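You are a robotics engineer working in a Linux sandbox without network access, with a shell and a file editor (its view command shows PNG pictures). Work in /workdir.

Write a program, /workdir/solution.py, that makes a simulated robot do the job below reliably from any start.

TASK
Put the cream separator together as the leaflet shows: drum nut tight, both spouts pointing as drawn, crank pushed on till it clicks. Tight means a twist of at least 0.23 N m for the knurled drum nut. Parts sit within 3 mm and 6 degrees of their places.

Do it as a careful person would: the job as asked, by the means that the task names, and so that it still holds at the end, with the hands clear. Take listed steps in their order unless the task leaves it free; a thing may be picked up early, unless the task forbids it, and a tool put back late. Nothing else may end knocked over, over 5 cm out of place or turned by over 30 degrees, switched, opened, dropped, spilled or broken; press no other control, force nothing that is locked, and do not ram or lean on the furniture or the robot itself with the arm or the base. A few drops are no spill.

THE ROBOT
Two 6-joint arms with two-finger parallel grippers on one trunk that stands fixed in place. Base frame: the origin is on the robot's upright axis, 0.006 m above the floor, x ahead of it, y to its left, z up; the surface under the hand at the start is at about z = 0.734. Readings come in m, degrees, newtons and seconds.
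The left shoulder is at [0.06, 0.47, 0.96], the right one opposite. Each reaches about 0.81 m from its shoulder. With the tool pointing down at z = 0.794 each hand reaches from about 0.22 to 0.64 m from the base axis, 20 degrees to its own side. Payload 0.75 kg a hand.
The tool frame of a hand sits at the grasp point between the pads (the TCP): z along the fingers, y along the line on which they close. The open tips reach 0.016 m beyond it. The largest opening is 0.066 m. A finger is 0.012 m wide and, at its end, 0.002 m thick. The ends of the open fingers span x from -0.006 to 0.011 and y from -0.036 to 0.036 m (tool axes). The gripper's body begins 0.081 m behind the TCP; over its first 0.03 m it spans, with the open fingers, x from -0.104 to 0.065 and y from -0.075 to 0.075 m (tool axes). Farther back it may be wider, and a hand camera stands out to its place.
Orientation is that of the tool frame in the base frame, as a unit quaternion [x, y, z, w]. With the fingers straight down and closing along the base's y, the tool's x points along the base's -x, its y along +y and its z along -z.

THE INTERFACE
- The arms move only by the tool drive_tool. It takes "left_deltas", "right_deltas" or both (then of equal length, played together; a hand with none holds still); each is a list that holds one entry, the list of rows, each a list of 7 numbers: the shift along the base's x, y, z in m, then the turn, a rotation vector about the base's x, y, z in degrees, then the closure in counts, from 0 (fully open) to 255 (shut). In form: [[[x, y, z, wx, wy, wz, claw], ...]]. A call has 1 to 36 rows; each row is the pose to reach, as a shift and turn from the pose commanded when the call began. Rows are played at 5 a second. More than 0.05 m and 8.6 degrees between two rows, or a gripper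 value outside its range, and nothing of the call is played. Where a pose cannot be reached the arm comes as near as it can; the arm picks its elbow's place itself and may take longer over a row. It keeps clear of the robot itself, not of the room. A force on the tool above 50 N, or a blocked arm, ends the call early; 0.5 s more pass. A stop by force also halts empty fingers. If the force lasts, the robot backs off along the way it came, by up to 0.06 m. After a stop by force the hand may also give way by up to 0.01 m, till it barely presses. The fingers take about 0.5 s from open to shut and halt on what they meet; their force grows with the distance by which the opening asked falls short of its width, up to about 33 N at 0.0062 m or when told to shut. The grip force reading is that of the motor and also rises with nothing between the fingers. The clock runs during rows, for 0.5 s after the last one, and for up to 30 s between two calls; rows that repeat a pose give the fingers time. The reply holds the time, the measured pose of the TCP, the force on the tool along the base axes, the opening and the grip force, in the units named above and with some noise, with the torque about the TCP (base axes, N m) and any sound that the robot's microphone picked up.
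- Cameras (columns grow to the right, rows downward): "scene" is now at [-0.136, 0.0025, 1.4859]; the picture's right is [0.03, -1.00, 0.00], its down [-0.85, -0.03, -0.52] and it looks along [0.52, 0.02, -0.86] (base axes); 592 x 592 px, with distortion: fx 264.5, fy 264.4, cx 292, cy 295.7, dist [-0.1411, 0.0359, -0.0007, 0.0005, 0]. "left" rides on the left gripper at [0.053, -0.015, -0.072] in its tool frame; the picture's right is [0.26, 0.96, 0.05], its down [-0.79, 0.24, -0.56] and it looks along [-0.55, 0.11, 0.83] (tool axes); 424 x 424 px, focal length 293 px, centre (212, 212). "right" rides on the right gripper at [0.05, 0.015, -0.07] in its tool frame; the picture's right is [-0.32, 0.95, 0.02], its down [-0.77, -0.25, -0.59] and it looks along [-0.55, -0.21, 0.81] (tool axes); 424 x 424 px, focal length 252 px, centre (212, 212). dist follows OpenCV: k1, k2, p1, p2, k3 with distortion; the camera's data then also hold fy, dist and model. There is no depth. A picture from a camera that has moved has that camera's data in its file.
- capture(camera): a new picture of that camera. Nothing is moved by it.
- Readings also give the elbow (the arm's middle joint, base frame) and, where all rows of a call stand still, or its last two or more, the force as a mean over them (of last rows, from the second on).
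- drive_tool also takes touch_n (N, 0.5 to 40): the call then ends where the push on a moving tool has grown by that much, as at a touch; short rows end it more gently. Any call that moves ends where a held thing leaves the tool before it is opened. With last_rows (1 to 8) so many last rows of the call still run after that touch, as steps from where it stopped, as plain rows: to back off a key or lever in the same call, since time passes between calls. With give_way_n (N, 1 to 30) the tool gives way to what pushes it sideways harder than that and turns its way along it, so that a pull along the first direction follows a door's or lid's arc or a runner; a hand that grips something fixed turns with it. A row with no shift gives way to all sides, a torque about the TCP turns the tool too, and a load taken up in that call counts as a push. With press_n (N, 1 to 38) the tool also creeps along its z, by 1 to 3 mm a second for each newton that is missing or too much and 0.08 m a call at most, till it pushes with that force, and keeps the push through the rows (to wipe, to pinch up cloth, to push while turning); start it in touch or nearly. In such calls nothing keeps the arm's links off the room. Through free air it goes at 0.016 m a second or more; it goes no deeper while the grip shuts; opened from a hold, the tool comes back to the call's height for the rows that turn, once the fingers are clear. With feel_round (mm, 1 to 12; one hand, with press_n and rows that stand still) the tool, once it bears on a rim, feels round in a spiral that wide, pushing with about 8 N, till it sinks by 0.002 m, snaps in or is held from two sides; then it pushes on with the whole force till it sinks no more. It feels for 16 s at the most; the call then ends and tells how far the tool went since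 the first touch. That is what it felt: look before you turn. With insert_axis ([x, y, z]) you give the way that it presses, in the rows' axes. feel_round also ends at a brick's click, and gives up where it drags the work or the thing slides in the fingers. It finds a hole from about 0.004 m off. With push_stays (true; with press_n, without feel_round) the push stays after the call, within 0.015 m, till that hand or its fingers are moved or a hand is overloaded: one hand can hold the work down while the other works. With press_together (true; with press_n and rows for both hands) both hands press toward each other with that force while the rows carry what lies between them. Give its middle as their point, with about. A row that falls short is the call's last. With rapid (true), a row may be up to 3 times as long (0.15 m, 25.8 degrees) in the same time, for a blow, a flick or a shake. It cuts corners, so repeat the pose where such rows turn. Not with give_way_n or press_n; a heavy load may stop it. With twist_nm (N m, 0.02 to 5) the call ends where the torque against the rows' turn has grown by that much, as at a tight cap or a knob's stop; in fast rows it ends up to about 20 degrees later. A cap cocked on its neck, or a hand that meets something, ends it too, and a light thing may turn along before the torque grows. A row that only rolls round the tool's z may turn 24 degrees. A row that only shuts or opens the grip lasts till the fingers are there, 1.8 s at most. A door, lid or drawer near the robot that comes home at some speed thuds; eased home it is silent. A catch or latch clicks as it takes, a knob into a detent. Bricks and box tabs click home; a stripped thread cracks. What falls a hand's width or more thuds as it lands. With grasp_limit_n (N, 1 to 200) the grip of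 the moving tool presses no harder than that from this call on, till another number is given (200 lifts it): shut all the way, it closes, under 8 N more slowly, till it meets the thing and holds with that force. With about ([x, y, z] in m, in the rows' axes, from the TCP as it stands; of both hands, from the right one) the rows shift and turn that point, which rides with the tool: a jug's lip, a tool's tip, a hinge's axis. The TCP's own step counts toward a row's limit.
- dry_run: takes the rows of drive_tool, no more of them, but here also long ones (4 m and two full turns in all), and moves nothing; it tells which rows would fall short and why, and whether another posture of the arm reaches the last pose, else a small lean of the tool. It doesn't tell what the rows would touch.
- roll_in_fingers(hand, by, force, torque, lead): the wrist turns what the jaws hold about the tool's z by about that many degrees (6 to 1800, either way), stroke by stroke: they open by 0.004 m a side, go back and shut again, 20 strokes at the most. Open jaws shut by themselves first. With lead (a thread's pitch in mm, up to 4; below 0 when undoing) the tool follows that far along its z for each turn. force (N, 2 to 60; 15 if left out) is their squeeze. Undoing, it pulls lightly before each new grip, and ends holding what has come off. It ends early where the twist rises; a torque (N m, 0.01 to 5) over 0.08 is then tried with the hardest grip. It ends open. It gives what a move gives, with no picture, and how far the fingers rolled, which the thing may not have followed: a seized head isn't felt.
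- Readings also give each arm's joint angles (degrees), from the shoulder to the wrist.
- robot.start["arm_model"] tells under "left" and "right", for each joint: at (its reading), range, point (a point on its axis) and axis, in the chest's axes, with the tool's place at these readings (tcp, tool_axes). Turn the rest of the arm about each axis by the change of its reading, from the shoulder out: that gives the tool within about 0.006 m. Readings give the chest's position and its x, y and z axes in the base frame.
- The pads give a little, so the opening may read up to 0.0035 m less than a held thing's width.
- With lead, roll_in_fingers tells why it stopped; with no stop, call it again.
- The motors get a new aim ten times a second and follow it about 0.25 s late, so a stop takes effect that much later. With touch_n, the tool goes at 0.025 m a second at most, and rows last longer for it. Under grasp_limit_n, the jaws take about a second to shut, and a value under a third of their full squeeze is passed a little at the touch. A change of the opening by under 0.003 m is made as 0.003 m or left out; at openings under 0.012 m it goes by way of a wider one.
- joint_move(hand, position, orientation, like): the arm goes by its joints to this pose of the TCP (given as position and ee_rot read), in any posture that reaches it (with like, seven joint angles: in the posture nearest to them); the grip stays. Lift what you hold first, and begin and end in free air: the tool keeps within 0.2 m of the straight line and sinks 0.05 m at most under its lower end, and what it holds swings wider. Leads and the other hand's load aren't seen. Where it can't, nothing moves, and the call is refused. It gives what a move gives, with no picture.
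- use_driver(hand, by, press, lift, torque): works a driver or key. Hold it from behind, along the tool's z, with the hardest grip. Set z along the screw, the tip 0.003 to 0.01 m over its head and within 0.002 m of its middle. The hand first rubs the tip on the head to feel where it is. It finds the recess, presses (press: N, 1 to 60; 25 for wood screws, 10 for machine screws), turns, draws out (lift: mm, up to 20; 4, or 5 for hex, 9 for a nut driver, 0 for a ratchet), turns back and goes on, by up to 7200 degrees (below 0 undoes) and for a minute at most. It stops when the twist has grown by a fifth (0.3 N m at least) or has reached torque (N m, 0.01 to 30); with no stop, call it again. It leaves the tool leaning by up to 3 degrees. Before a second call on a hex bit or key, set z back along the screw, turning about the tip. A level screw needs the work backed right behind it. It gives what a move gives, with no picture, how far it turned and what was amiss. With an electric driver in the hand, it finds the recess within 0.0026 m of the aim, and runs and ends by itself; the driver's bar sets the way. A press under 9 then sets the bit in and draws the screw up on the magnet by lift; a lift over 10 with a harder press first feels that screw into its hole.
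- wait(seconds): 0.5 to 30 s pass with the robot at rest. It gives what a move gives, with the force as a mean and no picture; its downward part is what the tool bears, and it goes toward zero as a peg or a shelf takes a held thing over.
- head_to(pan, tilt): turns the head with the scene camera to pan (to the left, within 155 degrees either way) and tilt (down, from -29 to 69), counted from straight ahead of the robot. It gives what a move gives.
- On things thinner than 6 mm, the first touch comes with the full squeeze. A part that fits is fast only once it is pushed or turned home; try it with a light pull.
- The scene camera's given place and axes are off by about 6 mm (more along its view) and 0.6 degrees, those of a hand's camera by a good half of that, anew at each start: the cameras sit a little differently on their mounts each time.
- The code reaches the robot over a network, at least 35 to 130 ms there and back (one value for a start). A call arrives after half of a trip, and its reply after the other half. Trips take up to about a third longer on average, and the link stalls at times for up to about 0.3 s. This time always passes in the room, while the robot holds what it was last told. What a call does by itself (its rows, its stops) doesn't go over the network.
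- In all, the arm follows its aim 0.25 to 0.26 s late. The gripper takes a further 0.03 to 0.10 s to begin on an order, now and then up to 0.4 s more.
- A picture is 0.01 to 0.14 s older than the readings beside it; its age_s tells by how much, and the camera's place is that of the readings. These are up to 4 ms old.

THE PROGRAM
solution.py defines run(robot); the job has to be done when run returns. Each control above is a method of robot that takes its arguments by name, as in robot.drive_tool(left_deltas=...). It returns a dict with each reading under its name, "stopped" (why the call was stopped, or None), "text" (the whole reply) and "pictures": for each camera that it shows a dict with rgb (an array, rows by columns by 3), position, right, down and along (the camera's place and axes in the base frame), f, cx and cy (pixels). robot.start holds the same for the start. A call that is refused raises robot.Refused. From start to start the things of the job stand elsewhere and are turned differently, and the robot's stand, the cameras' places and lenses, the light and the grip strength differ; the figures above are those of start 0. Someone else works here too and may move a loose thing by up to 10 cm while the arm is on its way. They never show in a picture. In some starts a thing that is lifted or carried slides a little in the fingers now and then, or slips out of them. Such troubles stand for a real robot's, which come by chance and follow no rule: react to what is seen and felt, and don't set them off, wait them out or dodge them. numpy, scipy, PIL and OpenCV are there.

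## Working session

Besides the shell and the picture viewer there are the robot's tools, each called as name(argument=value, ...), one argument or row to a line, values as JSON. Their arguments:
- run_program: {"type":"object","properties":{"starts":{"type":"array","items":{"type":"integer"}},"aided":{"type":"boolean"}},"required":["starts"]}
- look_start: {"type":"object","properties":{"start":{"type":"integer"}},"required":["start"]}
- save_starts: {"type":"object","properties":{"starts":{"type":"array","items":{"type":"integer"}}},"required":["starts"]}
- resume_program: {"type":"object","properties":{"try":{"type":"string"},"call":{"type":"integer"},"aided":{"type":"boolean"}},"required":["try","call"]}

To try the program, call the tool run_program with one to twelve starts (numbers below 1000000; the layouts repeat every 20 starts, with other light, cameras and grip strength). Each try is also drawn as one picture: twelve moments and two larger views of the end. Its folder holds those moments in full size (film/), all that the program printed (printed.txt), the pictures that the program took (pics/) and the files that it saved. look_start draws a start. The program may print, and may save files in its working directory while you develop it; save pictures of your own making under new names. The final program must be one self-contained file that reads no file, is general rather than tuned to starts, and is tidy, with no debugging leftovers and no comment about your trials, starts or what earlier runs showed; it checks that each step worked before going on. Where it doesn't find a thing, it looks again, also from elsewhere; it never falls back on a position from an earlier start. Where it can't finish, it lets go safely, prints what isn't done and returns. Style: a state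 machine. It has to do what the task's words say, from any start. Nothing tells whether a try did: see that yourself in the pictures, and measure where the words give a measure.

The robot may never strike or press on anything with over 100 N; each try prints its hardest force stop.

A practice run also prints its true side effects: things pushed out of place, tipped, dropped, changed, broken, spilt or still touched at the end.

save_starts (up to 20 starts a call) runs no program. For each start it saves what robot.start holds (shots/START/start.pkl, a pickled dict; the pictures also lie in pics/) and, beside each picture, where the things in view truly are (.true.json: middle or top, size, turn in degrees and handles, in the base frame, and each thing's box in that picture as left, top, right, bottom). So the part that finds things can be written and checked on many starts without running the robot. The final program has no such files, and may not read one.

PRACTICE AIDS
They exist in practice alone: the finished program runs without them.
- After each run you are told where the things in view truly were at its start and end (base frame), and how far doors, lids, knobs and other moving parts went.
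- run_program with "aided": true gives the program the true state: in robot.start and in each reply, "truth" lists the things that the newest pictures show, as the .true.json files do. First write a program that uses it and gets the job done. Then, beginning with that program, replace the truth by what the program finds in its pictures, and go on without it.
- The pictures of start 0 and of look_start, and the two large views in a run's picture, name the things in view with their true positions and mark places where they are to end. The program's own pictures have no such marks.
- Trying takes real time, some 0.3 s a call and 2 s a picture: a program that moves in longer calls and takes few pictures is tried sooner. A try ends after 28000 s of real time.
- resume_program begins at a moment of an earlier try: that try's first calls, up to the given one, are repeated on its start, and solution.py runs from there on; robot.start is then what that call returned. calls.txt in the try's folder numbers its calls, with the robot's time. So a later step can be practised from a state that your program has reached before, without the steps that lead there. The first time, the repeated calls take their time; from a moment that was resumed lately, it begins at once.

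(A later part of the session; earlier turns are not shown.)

```bash
cd /workdir && ls && wc -l src/*.py
```

```text
crop.py
dev
mk.py
mo.py
o.sh
old
pics
runs
shots
show.py
solution.py
src
start0
tmp
tv.py
    95 src/a_head.py
   294 src/b_arm.py
   220 src/c_shapes.py
   220 src/d_view.py
   324 src/e_world.py
   294 src/f_plan.py
   471 src/h_job.py
  1918 total
```

```bash
cd /workdir && cat src/h_job.py
```

```text
# ---------------------------------------------------------------- the job

STEPS = ["ring", "carrier", *["disc"] * 8, "top disc", "cover", "nut", *SPOUTS, "chamber", "float", "tank", "plug", "crank"]
# Heights over the table in mm: where a part's underside ends up, and where its close fit begins.
SEATS = {"ring": (133.4, 138.4), "carrier": (138.4, 226.3), "disc": (142.8, 189.4), "top disc": (142.8, 189.4),
         "cover": (137.6, 156), "nut": (215.7, 226.3), "milk spout": (119.9, 126), "cream spout": (184.3, 190),
         "chamber": (234.4, 240.5), "float": (238.7, 245), "tank": (270.3, 276.5), "plug": (279.5, 305)}
SHAFT = (0, -74.4, 94.3), 13.6  # where the crank's hub ends up, and the shaft's length
PUSH_FITS = {"plug": 14, "crank": 11}  # over so many mm
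DISC_PITCH = 4.45
BOSS = 138.4
THREAD_PITCH = 1.5
TWIST = 0.3  # N m: with a margin over what counts as tight


class Unfinished(Exception):
    """The job cannot be finished."""


class Job:
    """The state machine. Each state is a method that returns the next one."""

    def __init__(self, robot):
        self.robot = robot
        self.arms = [Arm(robot, side) for side in ("left", "right")]
        self.world = World(self.arms)
        self.planner = Planner(self.world)
        self.done, self.tries = 0, Counter()
        self.part = self.plan = None
        self.parking = self.quitting = False
        self.source = None  # where the part in the hand came from
        self.retreat = None  # where the loaded hand goes first if a move is stopped in a close fit
        self.bearings = {}

    def run(self, state):
        while state:
            note(kind="state", job=self, state=state.__name__)
            try:
                state = state()
            except (Stopped, self.robot.Refused) as reason:
                print(f"{state.__name__}: {reason}")
                state = self.recover
            except Unfinished as reason:
                print(f"Giving up: {reason}.")
                state = self.give_up

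    # ---- means

    @property
    def arm(self):
        return self.plan.arm

    @property
    def goal(self):
        return self.plan.goal

    @property
    def height(self):
        """How far the part still is from its goal, along the way in."""
        return (self.part.pose.p - self.goal.pose.p) @ self.goal.out

    def count(self, what, limit):
        """Counts one more try of something in this step."""
        self.tries[what] += 1
        if self.tries[what] > limit:
            raise Unfinished(f"too many tries to {what}")
        return self.tries[what]

    def picture(self, arm):
        view = View(arm, self.robot.capture(camera=arm.side)["pictures"][arm.side])
        other = self.planner.other(arm)
        view.blank(*other.spheres(other.q, other.opening))
        return view

    def travel(self, arm, goal):
        other = self.planner.other(arm)
        in_the_way = self.planner.apart(arm, *arm.spheres(goal, WIDEST)) < 0.07
        route = None if in_the_way and not other.load else self.planner.route(arm, goal)
        if route is None and not other.load:
            away = self.planner.route(other, other.rest())
            if away and other.way(other.q, other.rest()) > 0.05:
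                other.sweep(away, 0.04)
            route = self.planner.route(arm, goal)
        if route is None:
            raise Stopped("no free way")
        arm.sweep(route, 0.025 if arm.load else 0.04)
        if arm.adrift and self.planner.clearance(arm, goal) > 0.025:
            arm.reset(goal)

    def look(self, arm, part, distance, dip, avoid=()):
        """A list with a picture of the part by this hand's camera, empty if it cannot get one."""
        q = self.planner.viewpoint(arm, part.surface(part.solids[0].radius / 2), distance, dip, [view.pose.p for view in avoid])
        if q is None:
            return []
        if arm.way(arm.q, q) > 0.03:
            self.travel(arm, q)
        if arm.claw:
            arm.fingers(WIDEST)
        return [self.picture(arm)]

    def seats(self, kind):
        """The goals for a part of this kind: one, but for the crank, which fits its round shaft at any turn."""
        world, body, size = self.world, self.world.one("body"), MM * self.world.scale
        if kind == "crank":
            cranks = [Part(kind, Pose(body.point(SHAFT[0]), body.pose.R @ turn(Y, by)), world.scale) for by in range(0, 360, 6)]
            others = [part for part in world.parts if part.kind not in ("body", "crank")]
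            return [Goal(crank.pose, -body.pose.R[:, 1], SHAFT[1] * size + 0.024, SHAFT[1] * size, -np.inf)
                    for crank in cranks if self.planner.gaps(crank.surface(), 0.012, others).min() > 0]
        height, entry = SEATS[kind]
        height += DISC_PITCH * STEPS[:self.done].count("disc") if "disc" in kind else 0
        pose = body.pose @ Pose(Z * height * size, turn(Z, self.bearings.get(kind, 0)))
        rise = max(part.surface()[:, 2].max() for part in world.machine()) + 0.024 - pose.p[2]
        return [Goal(pose, Z, rise, (entry - height) * size, world.table + BOSS * size + 1.5 * MM)]

    def inspect(self, views):
        """Measures how the part lies in the hand, against the machine."""
        arm, part, world = self.arm, self.part, self.world
        machine = [] if self.parking else world.machine()
        if machine:
            world.fit(views, {}, (6, 4, 3), machine)
        tool = views[0].pose @ arm.eye().inv()
        part.pose = tool @ arm.hold
        guesses = world.scatter(part, views, tool @ Pose(PADS), doubt((4, 1.5, 4), (6, 10, 6)))
        merit = world.track(part, views, doubt(5, 8), guesses, machine)
        arm.hold = arm.tool().inv() @ part.pose
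        return merit

    def upright(self, height):
        """The tool's pose that holds the part square to its goal, at this height over it."""
        R = self.goal.pose.R if self.part.kind in UNROUND else between(self.part.pose.axis, Z) @ self.part.pose.R
        return Pose(self.goal.pose.p + self.goal.out * height, R) @ self.arm.hold.inv()

    def advance(self, tool):
        """Brings the open fingers round the part, along the tool's axis."""
        if gape(self.part, self.plan.hold) < WIDEST:
            self.arm.fingers(gape(self.part, self.plan.hold))
        for distance, within in ((30, 4), (18, 1.5), (8, 2), (0, 1)):
            if not self.arm.settle(backed(tool, distance * MM), tool.axis, within * MM):
                raise Stopped("the fingers are held back")

    def holding(self):
        return max(0.8 * MM, girth(self.part, self.plan.hold) - 4.5 * MM) < self.arm.opening < girth(self.part, self.plan.hold) + 3 * MM

    def pinch(self):
        self.arm.fingers(0)
        if not self.holding():
            raise Stopped(f"the fingers have missed the {self.part.kind}")

    def let_go(self, place, pose):
        arm = self.arm
        arm.load, self.retreat, self.part.place, self.part.pose = None, None, place, pose
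        arm.fingers(gape(self.part, self.plan.hold))
        arm.line(self.planner.escape(arm), 0.008)
        if arm.claw:
            arm.fingers(WIDEST)

    # ---- states

    def survey(self):
        world = self.world
        for arm in self.arms:
            arm.reset(arm.rest())
        self.robot.head_to(pan=0, tilt=48)
        overview = Overview(self.robot.capture(camera="scene")["pictures"]["scene"])
        centre = np.r_[overview.body(world.table), world.table + 0.1]
        views = []
        for arm in self.arms:
            for tool in survey_poses(arm, centre):
                arm.sweep([arm.inverse(tool)], 0.045)
                views.append(self.picture(arm))
            arm.sweep([arm.rest()], 0.045)
        world.find_body(views, centre)
        body = world.one("body")
        for view in views:
            view.locate()
        for kinds in (["tank", *SPOUTS, "chamber", "ring", "float"], ["disc", "cover"], ["carrier", "stand", "nut", "top disc", "crank"]):
            for kind in kinds:
                world.find(kind, views, *world.area(), STEPS.count(kind) or 1)
            world.fit(views, {part: ON_TABLE for part in world.parts}, (6, 4, 3, 2), calibrate=True)
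            for view in views:
                view.doubt = STEADY_CAMERA
        world.add_holders(views)
        world.bench = cv2.convexHull(np.float32([part.pose.p[:2] for part in world.parts]))[:, 0]
        sideways = body.pose.local([part.pose.p for part in world.parts] + [arm.tool().p for arm in self.arms])[:, 1]
        world.span = (sideways.min() - 0.14, sideways.max() + 0.14)
        world.parts.append(Part("leaflet", overview.leaflet(world.table), 1.0))
        return self.read_leaflet

    def read_leaflet(self):
        """Reads the spouts' bearings off the drawing, till two pictures agree."""
        self.count("read the leaflet", 3)
        leaflet, views, readings = self.world.one("leaflet"), [], []
        arm = min(self.arms, key=lambda arm: np.linalg.norm(arm.shoulder - leaflet.point(DRAWING)))
        for distance, dip in ((0.3, 45), (0.22, 35), (0.25, 55), (0.2, 40), (0.35, 40)):
            mark = Part("float", Pose(leaflet.point(DRAWING - 30 * X)), 1.0)
            for view in self.look(arm, mark, distance, dip, views):
                views.append(view)
                reading = read_drawing(view, leaflet)
                if reading is None:
                    continue
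                for other in readings:
                    if abs(wrap(reading[1] - other[1])).max() < 4:
                        self.bearings = dict(zip(SPOUTS, other[1] + wrap(reading[1] - other[1]) / 2))
                        note(kind="bearings", a=reading[1], b=other[1])
                        return self.choose
                readings.append(reading)
        return self.read_leaflet

    def choose(self):
        """Picks the next part, the hand and the grip; where one grip won't do, by way of a spot on the table."""
        if self.done == len(STEPS) or self.quitting:
            return self.finish
        kind, planner = STEPS[self.done], self.planner
        self.count("place the " + kind, 12)
        parts = [part for part in self.world.parts if part.kind == kind and part.place != "machine"]
        parts = [part for part in parts if part.place == "askew"] or sorted(parts, key=lambda part: part.pose.p[0])
        if not parts or any(part.place == "lost" for part in parts):
            return self.search
        seats, self.plan, self.part = self.seats(kind), Plan(np.inf), parts[0]
        for part in parts:
            plan = planner.transfer(part, part.pose, seats, self.plan.cost - 0.5)
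            if plan.arm:
                self.plan, self.part = plan, part
        detour = planner.relay(self.part, seats, self.plan.cost - 2) if self.plan.cost > 4.5 else Plan(np.inf)
        self.parking, self.plan = bool(detour.arm), detour if detour.arm else self.plan
        note(kind="plan", plan=self.plan)
        if not self.plan.arm:
            raise Unfinished(f"no hand can bring the {kind} to its place")
        return self.approach

    def approach(self):
        """Brings the hand before the part and checks that it is still there."""
        arm, part, world = self.arm, self.part, self.world
        if arm.claw:
            arm.fingers(WIDEST)
        self.travel(arm, arm.joints(backed(part.pose @ self.plan.hold)))
        if part.place == "askew":
            return self.grasp
        views, was = [self.picture(arm)], part.pose
        sigma = doubt((5, 5, 1.5), (0, 0, 4 * (part.kind in UNROUND)))
        if world.track(part, views, sigma, world.scatter(part, views, Pose(was.p), sigma)) < SURE:
            part.pose, part.place = was, "lost"
            return self.search
        return self.grasp if np.linalg.norm(part.pose.p - was.p) < 0.008 else self.choose

    def grasp(self):
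        arm, part, hold = self.arm, self.part, self.plan.hold
        tool = part.pose @ hold
        self.advance(tool)
        self.pinch()
        self.source = (Goal(None, Z, LIFT, 0, -np.inf) if part.place == "table" else self.seats(part.kind)[0])._replace(pose=part.pose)
        arm.load, arm.hold, part.place = part, arm.tool().inv() @ part.pose, "hand"
        arm.hold.p[1] = hold.inv().p[1]
        self.retreat = tool.shifted(self.source.out * self.source.rise)
        return self.lift

    def lift(self):
        self.arm.line(self.retreat, 0.006)
        self.retreat = None
        return self.carry

    def carry(self):
        arm = self.arm
        self.travel(arm, arm.joints(self.goal.pose.shifted(self.goal.out * self.goal.rise) @ self.plan.hold))
        return self.align

    def align(self):
        arm, part = self.arm, self.part
        side = [] if self.parking else self.look(self.planner.other(arm), part.at(part.pose.shifted(-Z * 0.04 * self.goal.out[2])), 0.25, 30)
        self.inspect([self.picture(arm)] + side)
        return self.lower

    def lower(self):
        arm, part, goal = self.arm, self.part, self.goal
        drop = max(0.5 * MM, PUSH_FITS.get(part.kind, 0) * MM * (not self.parking), goal.floor - self.upright(0)(PAD)[:, 2].min())
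        entry, self.retreat = max(goal.entry, drop - 3 * MM), self.upright(goal.rise)
        if goal.rise - entry > 0.035 and not self.parking:
            for height in np.linspace(goal.rise - 0.008, entry + 0.016, 4):
                arm.settle(self.upright(height), -goal.out, 3 * MM)
            self.inspect([self.picture(arm), self.picture(self.planner.other(arm))])
        for height, within in ((18, 4), (12, 3), (7, 2), (3, 0.7)):
            if self.height > entry + (height - 2) * MM or height < 15:
                arm.settle(self.upright(entry + height * MM), -goal.out, within * MM)
        if part.kind == "nut" and not self.parking:
            return self.engage
        heights = [entry - depth * MM for depth in (2, 7, 17, 32, 47, 62, 77) if entry - depth * MM > drop + 2 * MM]
        for height in heights + [drop] * bool(drop < entry + 2 * MM):
            if not arm.settle(self.upright(height), -goal.out, 1.5 * MM, 0.005):
                break
        if self.height > max(drop + 3 * MM, entry - 5 * MM) and not self.parking:
            self.count(f"fit the {part.kind}", 6)
            return self.lift
        return self.press if part.kind in PUSH_FITS and not self.parking else self.release

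    def press(self):
        """Pushes the part home step by step, and harder where it doesn't move."""
        arm, force, clicks = self.arm, 5, self.part.kind == "crank"
        for _ in range(30):
            before = self.height
            arm.push(self.upright(before - 2 * MM), -self.goal.out * force)
            note(kind="press", force=force, at=self.world.one("body").local(self.part.pose.p) / MM, F=arm.reply[arm.side + "_force"], turn=arm.tool().angle(self.upright(0)))
            home = arm.reply.get("heard") if clicks else self.height < MM
            force += 4 * (before - self.height < 0.8 * MM)
            if home or force > 42 or np.linalg.norm(arm.reply[arm.side + "_force"]) > 46:
                break
        arm.line(self.upright(self.height), free=False)
        if home:
            return self.release
        self.count(f"fit the {self.part.kind}", 6)
        return self.lift

    def release(self):
        self.let_go("table" if self.parking else "put", self.goal.pose)
        return self.choose if self.parking else self.verify

    def verify(self):
        """Measures how the part sits on the machine, with further pictures where it seems amiss."""
        part, world, seat, out = self.part, self.world, self.goal.pose, self.goal.out
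        views = [self.picture(arm) for arm in self.arms]
        for arm in (None, self.planner.other(self.arm), self.arm):
            part.pose = seat
            views += self.look(arm, part, 0.22, 35, views) if arm else []
            world.fit(views, {}, (6, 4, 3), world.machine())
            spins = {"crank": (4, 60, 4), **dict.fromkeys(SPOUTS, 4)}.get(part.kind, (4, 4, 0))
            guesses = world.scatter(part, views, seat, doubt(4, spins))
            guesses += [seat.shifted(out * height) for height in np.arange(5 * MM, self.goal.entry, 5 * MM)]
            merit = world.track(part, views, doubt(5, 8), guesses, world.machine(), lambda pose: (pose.p - seat.p) @ out > -2 * MM)
            off = seat.inv() @ part.pose
            turned = off.angle(Pose()) if part.kind in SPOUTS else angle(off.R @ seat.R.T @ out, seat.R.T @ out)
            if merit > SURE and np.linalg.norm(off.p) < 2.2 * MM and turned < 3.5:
                part.place = "machine"
                self.done += 1
                self.tries.clear()
                return self.choose
        part.place = "lost" if merit < SURE else "thread" if part.kind == "nut" else "askew"
        return self.tighten if part.place == "thread" else self.choose

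    def engage(self):
        """Presses the nut lightly on the spindle while turning it, and sees whether it has taken the thread."""
        arm, nut, goal = self.arm, self.part, self.goal
        for depth in (0, 3, 6):
            tool = self.upright(goal.entry - depth * MM)
            arm.line(tool, free=False)
            note(kind="miss", arm=arm, goal=tool)
        easy = [arm.strain(arm.joints(backed(tool).turned(turn(Z, -by), goal.pose.p))) < 3 for by in range(10, 70, 10)]
        if easy[0]:
            arm.twist(tool, goal.pose.p, 10 * (easy + [False]).index(False), 5, TWIST)
        self.inspect([self.picture(arm), self.picture(self.planner.other(arm))])
        if self.height > goal.entry - 2 * MM:
            self.count("start the nut", 8)
            return self.lift
        self.let_go("thread", Pose([*goal.pose.p[:2], nut.pose.p[2]]))
        return self.tighten

    def tighten(self):
        """Runs the nut down stroke by stroke, till it has twice withstood the full twist."""
        nut, seat = self.part, self.goal.pose
        arm, stroke = self.planner.stroke(nut)
        if not arm:
            raise Unfinished("no hand can turn the nut")
        self.plan, span = Plan(0, arm, stroke[0], self.goal), 10 * (len(stroke) - 1)
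        self.travel(arm, arm.joints(backed(nut.pose @ stroke[0])))
        self.advance(nut.pose @ stroke[0])
        torques, firm = [], 0
        while True:
            self.count("tighten the nut", 3600 // span)
            self.pinch()
            degrees, sinks = min(span, 20) if firm else span, THREAD_PITCH * MM * span / 360
            nearly = nut.pose.p[2] - sinks < seat.p[2] + MM
            stopped = not arm.twist(nut.pose @ stroke[0], seat.p, degrees, 3 if nearly else 7, TWIST)
            torques.append(arm.reply[arm.side + "_ft_torque"][2])
            firm += nearly and (stopped or torques[-1] - min(np.median(torques), 0.3) > TWIST)
            note(kind="stroke", degrees=degrees, stopped=stopped, left=(nut.pose.p[2] - seat.p[2]) / MM, T=torques[-1])
            if firm == 2:
                break
            if not stopped:
                nut.pose.p[2] = max(seat.p[2], nut.pose.p[2] - sinks)
            arm.fingers(gape(nut, stroke[0]))
            arm.follow([arm.joints(nut.pose @ hold) for hold in stroke[int(arm.tool().angle(nut.pose @ stroke[0]) / 10)::-1]])
            arm.settle(nut.pose @ stroke[0], 0 * Z, 1.5 * MM)
        self.let_go("put", nut.pose)
        return self.verify

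    def search(self):
        """Looks for the next part: first round where it was last seen, then all over the table."""
        kind, world = STEPS[self.done], self.world
        attempt = self.count("find the " + kind, 6)
        lost = [part for part in world.parts if part.place == "lost"]
        centre, span = (lost[0].pose.p[:2], (0.14, 0.14)) if lost and attempt % 2 else world.area()
        marks = product(*(c + s * ((np.arange(n) + 0.5) * 2 / n - 1) for c, s in zip(centre, span) for n in [int(s / 0.15) + 1]))
        views = []
        for mark in marks:
            mark = world.laid("tank", mark)
            near, far = sorted(self.arms, key=lambda arm: np.linalg.norm(arm.shoulder - mark.pose.p))
            for arm in (near, far, near) if span[0] < 0.15 else (near,):
                views += self.look(arm, mark, 0.34, 45 + 5 * attempt, views[-2:])
        world.parts = [part for part in world.parts if part not in lost]
        if not world.find(kind, views, centre, span):
            world.parts += lost
        return self.choose

    def recover(self):
        """After a stop: feels whether the part is still held, gets the hand clear and takes up the work again."""
        self.count("get on after a stop", 10)
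        if not self.plan:
            return self.read_leaflet if self.world.one("leaflet") else self.survey
        arm, part = self.arm, self.part
        if arm.load:
            arm.fingers(0)
            if self.holding():
                return self.lift if self.retreat else self.carry
            self.let_go("lost", part.pose)
        elif self.planner.clearance(arm, arm.q) < 0.01:
            self.let_go({"table": "lost", "askew": "put"}.get(part.place, part.place), part.pose)
        return {"put": self.verify, "thread": self.tighten}.get(part.place, self.choose)

    def give_up(self):
        """Puts what is held back where it came from; failing that, straight down."""
        again, self.quitting = self.quitting, True
        self.tries.clear()
        if not (self.plan and self.arm and self.arm.load):
            return self.report if again else self.finish
        if not again:
            self.plan, self.parking = self.plan._replace(goal=self.source), True
            return self.lift if self.retreat else self.carry
        with suppress(Stopped, self.robot.Refused):
            self.arm.line(self.arm.tool().shifted(Z * (self.world.table - self.part.surface()[:, 2].min())), 0.004, touch_n=10)
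        return self.release

    def finish(self):
        for arm in self.arms:
            self.travel(arm, arm.rest())
        return self.report

    def report(self):
        left = Counter(STEPS[self.done:])
        print("Not done: " + ", ".join(f"{n} x {kind}" for kind, n in left.items()) if left else "The separator is put together.")


def survey_poses(arm, body):
    """The tool's poses for a first look at this arm's half of the table and at the body, all well above the work."""
    side, bearing, lowest = arm.sign, heading(body - arm.shoulder), body[2] + 0.2

    def towards(target, bearing, dip, distance, cant=0):
        tool = arm.gaze(target, bearing, dip, distance, cant)
        for _ in range(20):
            wrist = backed(tool, arm.links[2]).p - arm.shoulder
            tool = tool.shifted(-unit(wrist * [1, 1, 0]) * max(0, np.linalg.norm(wrist) - 0.585))
            tool = tool.turned(between(tool.R @ arm.mount.R @ SIGHT, target - tool(arm.mount.p)), tool(arm.mount.p))
        return tool.shifted(Z * max(0, lowest - tool.p[2]))

    def table(x, aside, swing, dip):
        target = np.array([x, body[1] + aside * side, body[2] - 0.09])
        return towards(target, heading(target - arm.shoulder) + swing * side, dip, 0.42)

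    def level(swing, lean):
        R = turn(Z, bearing + swing * side)
        return Pose(body - R @ X * 0.21 + Z * 0.2, R @ turn(Y, 180 - lean))

    return [table(0.36, 0.48, 0, 68), table(0.62, 0.46, 0, 60), table(body[0] + 0.14, 0.2, 25, 60),
            towards(body, -105 * side, 50, 0.36), table(body[0] + 0.12, 0, -25, 65),
            towards(body, bearing - 15 * side, 45, 0.32, -30 * side), towards(body, bearing, 68, 0.32),
            towards(body, bearing + 15 * side, 45, 0.32, 30 * side), level(-18, 45), level(18, 30),
            towards(body, 0, 52, 0.36), table(0.33, 0, -20, 75), table(0.35, 0.24, -90, 70)]


def run(robot):
    job = Job(robot)
    job.run(job.survey)
```

```bash
cd /workdir && cat src/a_head.py src/b_arm.py
```

```text
"""Puts a cream separator together with two arms, guided by the hand cameras."""
from collections import Counter, namedtuple
from contextlib import suppress
from copy import copy
from functools import lru_cache
from heapq import heapify, heappop, heappush
from itertools import compress, product

import cv2
import numpy as np
from scipy.sparse.csgraph import dijkstra
from scipy.spatial.distance import cdist
from scipy.spatial.transform import Rotation

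MM = 0.001
X, Y, Z = np.eye(3)


# ---------------------------------------------------------------- geometry

def unit(v):
    v = np.asarray(v, float)
    return v / (np.linalg.norm(v, axis=-1, keepdims=True) + 1e-12)


def spin(vector):
    """Rotation matrix of a rotation vector in radians."""
    return cv2.Rodrigues(np.asarray(vector, float))[0]


def turn(axis, degrees):
    return spin(unit(axis) * np.radians(degrees))


def rotvec(matrix):
    return Rotation.from_matrix(matrix).as_rotvec()


def between(a, b):
    """The smallest rotation that takes direction a to direction b."""
    a, b = unit(a), unit(b)
    axis = np.cross(a, b)
    return spin(unit(axis) * np.arctan2(np.linalg.norm(axis), a @ b))


def angle(a, b):
    return float(np.degrees(np.arccos(np.clip(unit(a) @ unit(b), -1, 1))))


def heading(v):
    return float(np.degrees(np.arctan2(v[1], v[0])))


def wrap(degrees):
    return (degrees + 180.0) % 360.0 - 180.0


class Pose:
    """A rigid transform; products and shifts also work on arrays of them."""

    def __init__(self, p=(0, 0, 0), R=None):
        self.p = np.array(p, float)
        self.R = np.eye(3) if R is None else np.array(R, float)

    def __matmul__(self, other):
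        return Pose(self.p + (self.R @ other.p[..., None])[..., 0], self.R @ other.R)

    def __getitem__(self, k):
        return Pose(self.p[k], self.R[k])

    def __call__(self, points):
        return np.asarray(points, float) @ self.R.T + self.p

    def local(self, points):
        return (np.asarray(points, float) - self.p) @ self.R

    def inv(self):
        return Pose(-self.R.T @ self.p, self.R.T)

    def shifted(self, by):
        return Pose(self.p + by, self.R)

    def turned(self, R, about=None):
        about = self.p if about is None else about
        return Pose(about + R @ (self.p - about), R @ self.R)

    def towards(self, other, share):
        return Pose(self.p + share * (other.p - self.p), spin(share * rotvec(other.R @ self.R.T)) @ self.R)

    def angle(self, other):
        return float(np.degrees(np.arccos(np.clip((np.trace(self.R.T @ other.R) - 1) / 2, -1, 1))))

    @property
    def axis(self):
        return self.R[..., 2]


# ---------------------------------------------------------------- arms

class Stopped(Exception):
    """A move ended early, or a step did not work."""


WIDEST = 0.066
SIGHT = np.array([0, -0.1, 1])  # in a hand camera's frame: the middle of what the open fingers leave free
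# Cross-sections of a finger in mm: along the tool's z, from and to along x, from and to outward of the pad.
FINGER = np.array([(-81, -21, 21, 4, 26), (-60, -29, 29, 5, 26), (-47, -24, 30, 4, 25), (-35, -19, 21, 3, 22),
                   (0, -7, 14, 0, 7), (16, -6, 11.5, 0, 2)])


def finger_spheres():
    spheres = []
    for z in (15, 12.5, 9.5, 6, 2, -3, -9, -17, -27, -39, -53, -69):
        x0, x1, y0, y1 = (np.interp(z, FINGER[:, 0], column) for column in FINGER.T[1:])
        r = (y1 - y0) / 2
        spheres += [(x, y0 + r, z, r) for x in np.linspace(x0 + r, x1 - r, int((x1 - x0) / (r + 2)) + 1)]
    return np.array(spheres) * MM


FINGER_SPHERES = finger_spheres()
GRIPPER_SPHERES = np.array([(x, y, -97, 21) for x in (-15, 15) for y in range(-60, 61, 20)]
                           + [(55, 17, -81, 17), (42, 17, -100, 16), (-80, 0, -116, 31), (-48, 0, -116, 25),
                              (0, 0, -130, 40), (0, 0, -165, 42)]) * MM


class Arm:
    """One arm: kinematics, its calibration, and moves that allow for sag and joint friction."""

    AXES = (Z, Y, Y, X, Y, X)
    # Likely size of the errors: shift and tilt of the base, joint offsets, shift and turn of the camera.
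    DOUBT = np.r_[[3 * MM] * 3, np.radians([0.2, 0.2, 0.9, 0.5, 0.5, 2, 2, 2]),
                  2.5 * MM, 2.5 * MM, 4 * MM, np.radians([0.3] * 3)]
    LIMITS = np.radians([(-168, -170, 16, -165, 14, -168), (168, -11, 160, 165, 122, 168)])
    SPARE = np.radians([5, 2, 9, 8, 3, 5])
    WEIGHTS = np.array([7.8, 7.8, 8.8])  # N: upper arm, forearm, hand
    GIVE = np.radians([0.27, 0.13, 0.17, 1.0, 0.45, 1.5])  # of each joint, per N m

    def __init__(self, robot, side):
        self.robot, self.side = robot, side
        self.sign = 1 if side == "left" else -1
        model = robot.start["arm_model"][side]
        chest = np.array(robot.start["chest position"])
        points = np.array([model["point"][1], model["point"][3], model["point"][5], model["tcp"]]) + chest
        self.shoulder = points[0]
        self.links = np.linalg.norm(np.diff(points, axis=0), axis=1)
        tool = Pose(points[3], Rotation.from_matrix(np.transpose(model["tool_axes"])).as_matrix())
        self.mount = tool.inv() @ camera_pose(robot.start["pictures"][side])
        self.errors = np.zeros(17)
        self.lag, self.lag_doubt = np.zeros((6, 2)), np.tile(np.diag(np.radians([0.3, 0.08]) ** 2), (6, 1, 1))
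        self.claw, self.load, self.hold = 0, None, Pose()
        self.read(robot.start)
        self.aim, self.adrift, self.sliding = self.q, True, np.zeros(6)

    def imagined(self, opening, load=None, hold=None):
        """A copy to plan with."""
        arm = copy(self)
        arm.opening, arm.load, arm.hold = opening, load, hold
        return arm

    def frames(self, q):
        """The frame after each joint, and last the tool's."""
        frame, out = Pose(self.shoulder), []
        for axis, value, length in zip(self.AXES, q, (0, 0, self.links[0], self.links[1], 0, 0)):
            frame = frame @ Pose(X * length, spin(axis * value))
            out.append(frame)
        return out + [frame @ Pose(X * self.links[2], turn(Y, 90))]

    def forward(self, q):
        return self.frames(q)[-1]

    def inverse(self, pose):
        """The posture with the elbow up and the wrist bent forward."""
        upper, fore, hand = self.links
        x, y, z = np.moveaxis(pose.p - hand * pose.axis - self.shoulder, -1, 0)
        bend = np.arccos(np.clip((x * x + y * y + z * z - upper ** 2 - fore ** 2) / (2 * upper * fore), -1, 1))
        lift = np.arctan2(z, np.hypot(x, y)) + np.arctan2(fore * np.sin(bend), upper + fore * np.cos(bend))
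        waist, slope = np.arctan2(y, x), (bend - lift)[..., None]
        out = np.stack([np.cos(waist), np.sin(waist), 0 * waist], axis=-1)
        along, aside, under = ((axis[..., None] * pose.R).sum(-2) for axis in (
            out * np.cos(slope) - Z * np.sin(slope), out[..., [1, 0, 2]] * [-1, 1, 1], -out * np.sin(slope) - Z * np.cos(slope)))
        return np.stack([waist, -lift, bend, np.arctan2(aside[..., 2], under[..., 2]),
                         np.arccos(np.clip(along[..., 2], -1, 1)), np.arctan2(along[..., 1], -along[..., 0])], axis=-1)

    def base(self):
        return Pose().turned(spin([*self.errors[3:5], 0]), self.shoulder).shifted(self.errors[:3])

    def tool(self, q=None):
        """Where the tool truly is at these joint readings."""
        return self.base() @ self.forward((self.q if q is None else q) + self.errors[5:11])

    def joints(self, pose):
        """The joint readings at which the tool truly has this pose."""
        return self.inverse(self.base().inv() @ pose) - self.errors[5:11]

    def eye(self):
        return self.mount @ Pose(self.errors[11:14], spin(self.errors[14:]))

    def jacobian(self, q, point):
        """How a point that rides on the tool shifts and turns with each joint."""
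        frames = self.frames(q + self.errors[5:11])[:6]
        axes = np.array([frame.R @ axis for frame, axis in zip(frames, self.AXES)])
        return np.hstack([np.cross(axes, point - np.array([frame.p for frame in frames])), axes]).T

    def eye_jacobian(self, q):
        """How the camera shifts and turns with each of the errors."""
        lens = self.forward(q + self.errors[5:11]) @ self.eye()
        jacobian = np.zeros((6, 17))
        jacobian[:3, :3], jacobian[:3, 11:14], jacobian[3:, 14:] = np.eye(3), lens.R, lens.R
        jacobian[:, 3:5] = np.hstack([np.cross([X, Y], lens.p - self.shoulder), [X, Y]]).T
        jacobian[:, 5:11] = self.jacobian(q, lens.p)
        return jacobian

    def gaze(self, target, bearing, dip, distance, cant=0.0):
        """The tool's pose in which its camera has the target between the open fingers."""
        sight = turn(Z, bearing) @ turn(Y, dip) @ X
        R = turn(Z, bearing) @ turn(Y, dip + 123)
        R = turn(sight, cant) @ between(R @ self.mount.R @ SIGHT, sight) @ R
        return Pose(target - sight * distance - R @ self.mount.p, R)

    def rest(self):
        offset = np.array([0.2, 0.08 * self.sign, 0.19])
        return self.inverse(Pose(self.shoulder + offset, turn(Z, heading(offset)) @ turn(Y, 180)))

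    def reaches(self, path):
        return ((path > self.LIMITS[0] - self.SPARE) & (path < self.LIMITS[1] + self.SPARE)).all()

    def strain(self, q):
        """How awkward a posture is: 0 well inside the joints' ranges, infinite outside them."""
        room = np.degrees(np.minimum(q - self.LIMITS[0], self.LIMITS[1] - q))
        cost = np.maximum(0, 1 - room / [10, 5, 30, 60, 15, 20]) ** 2 @ [1, 1, 3, 1, 1, 1]
        return cost + np.where(room.min(-1) < 0, np.inf, 0)

    def spheres(self, q, opening):
        """Spheres that cover the fingers, the gripper and the arm's links."""
        frames = self.frames(q + self.errors[5:11])
        fingers = FINGER_SPHERES + [0, opening / 2, 0, 0]
        hand = np.vstack([fingers, fingers * [1, -1, 1, 1], GRIPPER_SPHERES * [1, -self.sign, 1, 1]])
        links = np.vstack([np.linspace(frames[4].p, frames[2].p, 7), np.linspace(frames[2].p, frames[1].p, 6)[1:3]])
        return self.base()(np.vstack([frames[6](hand[:, :3]), links])), np.r_[hand[:, 3], np.full(len(links), 0.05)]

    def band(self, q):
        """Sag and friction: the middle and the half width of the range in which each joint rests beside its aim."""
        frames = self.frames(q)
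        centres = np.array([(frames[1].p + frames[2].p) / 2, (frames[2].p + frames[4].p) / 2, frames[6]([-0.02, 0, -0.1])])
        shoulder, elbow, roll = (self.WEIGHTS[j - 1:] @ np.cross(Z, centres[j - 1:] - frames[j].p) @ frames[j].R @ axis
                                 for j, axis in ((1, Y), (2, Y), (3, X)))
        return self.lag + np.radians([[0, 0.5 + 0.115 * shoulder, 0.1 * elbow, 0.6 * roll, 0, 0],
                                      [0.16, 0.55 + 0.075 * shoulder, 0.4, 0.2, 0.2, 0.2]]).T

    def learn(self, travel):
        """Kalman update of each joint's band from where it has come to rest."""
        self.lag_doubt += np.radians([0.06, 0.005]) ** 2 * np.eye(2) + (travel * np.array([0.012, 0.002])) ** 2 * np.eye(2)
        for j, (middle, half) in enumerate(self.band(self.q)):
            lag = self.q[j] - self.aim[j] - middle
            if abs(self.sliding[j]) < 1 and abs(lag) > half:
                self.sliding[j] = -np.sign(lag)
            if abs(self.sliding[j]) == 1:
                row = np.array([1, -self.sliding[j]])
                gain = self.lag_doubt[j] @ row / (row @ self.lag_doubt[j] @ row + np.radians(0.03) ** 2)
                self.lag[j] += gain * (lag + self.sliding[j] * half)
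                self.lag_doubt[j] -= np.outer(gain, row @ self.lag_doubt[j])

    def read(self, reply):
        self.reply = reply
        self.q = self.inverse(Pose(reply[self.side + "_position"], Rotation.from_quat(reply[self.side + "_ee_rot"]).as_matrix()))
        self.opening = reply[self.side + "_opening"]
        if self.load:
            self.load.pose = self.tool() @ self.hold

    def reset(self, q):
        """Goes to q by an absolute command, after which the motors' aim is known."""
        pose = self.forward(q)
        self.read(self.robot.joint_move(hand=self.side, position=pose.p.tolist(),
                                        orientation=Rotation.from_matrix(pose.R).as_quat().tolist()))
        self.aim, self.adrift = q, False
        self.lag[:, 0] = 0
        self.feel_friction()

    def feel_friction(self):
        middle, half = self.band(self.q).T
        self.sliding = np.clip((self.aim + middle - self.q) / half, -1, 1)

    def send(self, aims, **options):
        """Plays these aims of the motors; returns False if the robot ended the move early."""
        poses = [self.forward(self.aim)]
        for aim in map(self.forward, aims):
            last = poses[-1]
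            count = int(max(np.linalg.norm(aim.p - last.p) / 0.048, aim.angle(last) / 8.3)) + 1
            poses += [last.towards(aim, (k + 1) / count) for k in range(count)]
        for k in range(0, len(poses) - 1, 36):
            rows = [[*(pose.p - poses[k].p).tolist(), *np.degrees(rotvec(pose.R @ poses[k].R.T)).tolist(), self.claw]
                    for pose in poses[k + 1:k + 37]]
            self.read(self.robot.drive_tool(**{self.side + "_deltas": [rows]}, **options))
            if self.reply["stopped"] or "out of reach" in self.reply["text"]:
                note(kind="stop", text=self.reply["text"].split("time_s")[0], stopped=self.reply["stopped"])
                self.aim, self.adrift, self.sliding = self.q - self.band(self.q)[:, 0], True, np.zeros(6)
                self.lag_doubt[:, 0, 0] += np.radians(1) ** 2
                return False
        self.aim = aims[-1]
        return True

    def follow(self, path, free=True, beyond=0.0, **options):
        """Moves through these postures. In free air, the lag at the end is learnt from."""
        aims, first, last = [], self.q, self.q
        for q in path:
            self.sliding = np.clip(self.sliding + (q - last) / np.radians(0.04), -1, 1)
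            middle, half = self.band(q).T
            aims.append(q - middle + self.sliding * half + beyond)
            last = q
        if not self.send(aims + aims[-1:], **options):
            raise Stopped(self.reply["stopped"] or "out of reach")
        if free:
            self.learn(abs(self.q - first).max())

    def sweep(self, postures, pace=0.03):
        """Moves by the joints through a few postures, starting and ending gently."""
        path = []
        for a, b in zip([self.q, *postures], postures):
            share = np.linspace(0, 1, int(1.5 * self.way(a, b) / pace) + 2)[1:]
            path += [a + (b - a) * s * s * (3 - 2 * s) for s in share]
        self.follow(path)

    def way(self, a, b):
        return float(np.linalg.norm((a - b) * [0.55, 0.5, 0.35, 0.2, 0.22, 0.2]))

    def easiest(self, goal, onward):
        """The goal, or a pose that leans slightly from it and so spares the big joints a needless reversal."""
        q = self.joints(goal)
        needless = (self.joints(goal.shifted(onward * MM)) - q) * self.sliding > np.radians(-0.02)
        jacobian = self.jacobian(q, goal(self.hold.p) if self.load else goal.p) * np.repeat([1, 0.04], 3)[:, None]
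        options = []
        for still in ([], [1], [2], [1, 2]):
            change, moving = np.zeros(6), np.setdiff1d(range(6), still)
            change[still] = (self.q - q)[still]
            change[moving] = np.linalg.lstsq(jacobian[:, moving], -jacobian @ change, rcond=None)[0]
            reverses = needless & ((q + change - self.q) * self.sliding < -1e-6)
            options.append((np.linalg.norm(jacobian @ change) + reverses @ [0, 0.8, 0.4, 0, 0, 0] * MM, q + change))
        return self.tool(min(options, key=lambda option: option[0])[1])

    def line(self, goal, pace=0.012, free=True, **options):
        """Moves the tool straight to a pose."""
        tool = self.tool()
        count = int(max(np.linalg.norm(goal.p - tool.p) / pace, goal.angle(tool) / 5)) + 1
        path = np.array([self.joints(tool.towards(goal, (k + 1) / count)) for k in range(count)])
        if not self.reaches(path):
            raise Stopped("out of reach")
        self.follow(path, free, **options)

    def settle(self, goal, onward, within, pace=0.012):
        """One step of a straight approach, with corrections. Returns False if something holds the tool back."""
        point, misses, lag = self.hold.p if self.load else np.zeros(3), [], self.lag.copy()
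        for slack in (1, 1.2, 1.5, 2, 2):
            self.line(self.easiest(goal, onward), pace)
            note(kind="miss", arm=self, goal=goal)
            miss = self.tool()(point) - goal(point)
            ahead = miss @ onward
            if np.linalg.norm(miss - onward * max(ahead, 0.35 * ahead)) < within * slack:
                break
            goal = goal.shifted(onward * max(ahead, 0))
            misses.append(miss - onward * max(ahead, 0))
            if len(misses) > 1 and np.linalg.norm(sum(misses)) > 9 * MM and misses[-1] @ misses[-2] > 0.7 * misses[-2] @ misses[-2]:
                self.lag = lag
                return False
        return True

    def twist(self, tool, centre, degrees, pace, torque):
        """Turns the tool clockwise about an upright axis. Returns False if the torque stopped it."""
        turns = np.linspace(0, degrees, int(degrees / pace) + 2)[1:]
        try:
            self.follow([self.joints(tool.turned(turn(Z, -by), centre)) for by in turns], False, twist_nm=torque)
        except Stopped as reason:
            if "torque" not in str(reason):
                raise
            return False
        return True

    def push(self, tool, force):
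        """Aims so far beyond this pose that the soft joints press the load on with this force."""
        q = self.joints(tool)
        self.follow([q] * 2, False, self.GIVE * (force @ self.jacobian(q, self.load.pose.p)[:3]))

    def fingers(self, opening, force=200):
        self.claw = int(np.clip(round(255 * (1 - opening / WIDEST)), 0, 255))
        self.send([self.aim] * 3, grasp_limit_n=force)


def camera_pose(picture):
    axes = np.transpose([picture["right"], picture["down"], picture["along"]])
    return Pose(picture["position"], Rotation.from_matrix(axes).as_matrix())
```

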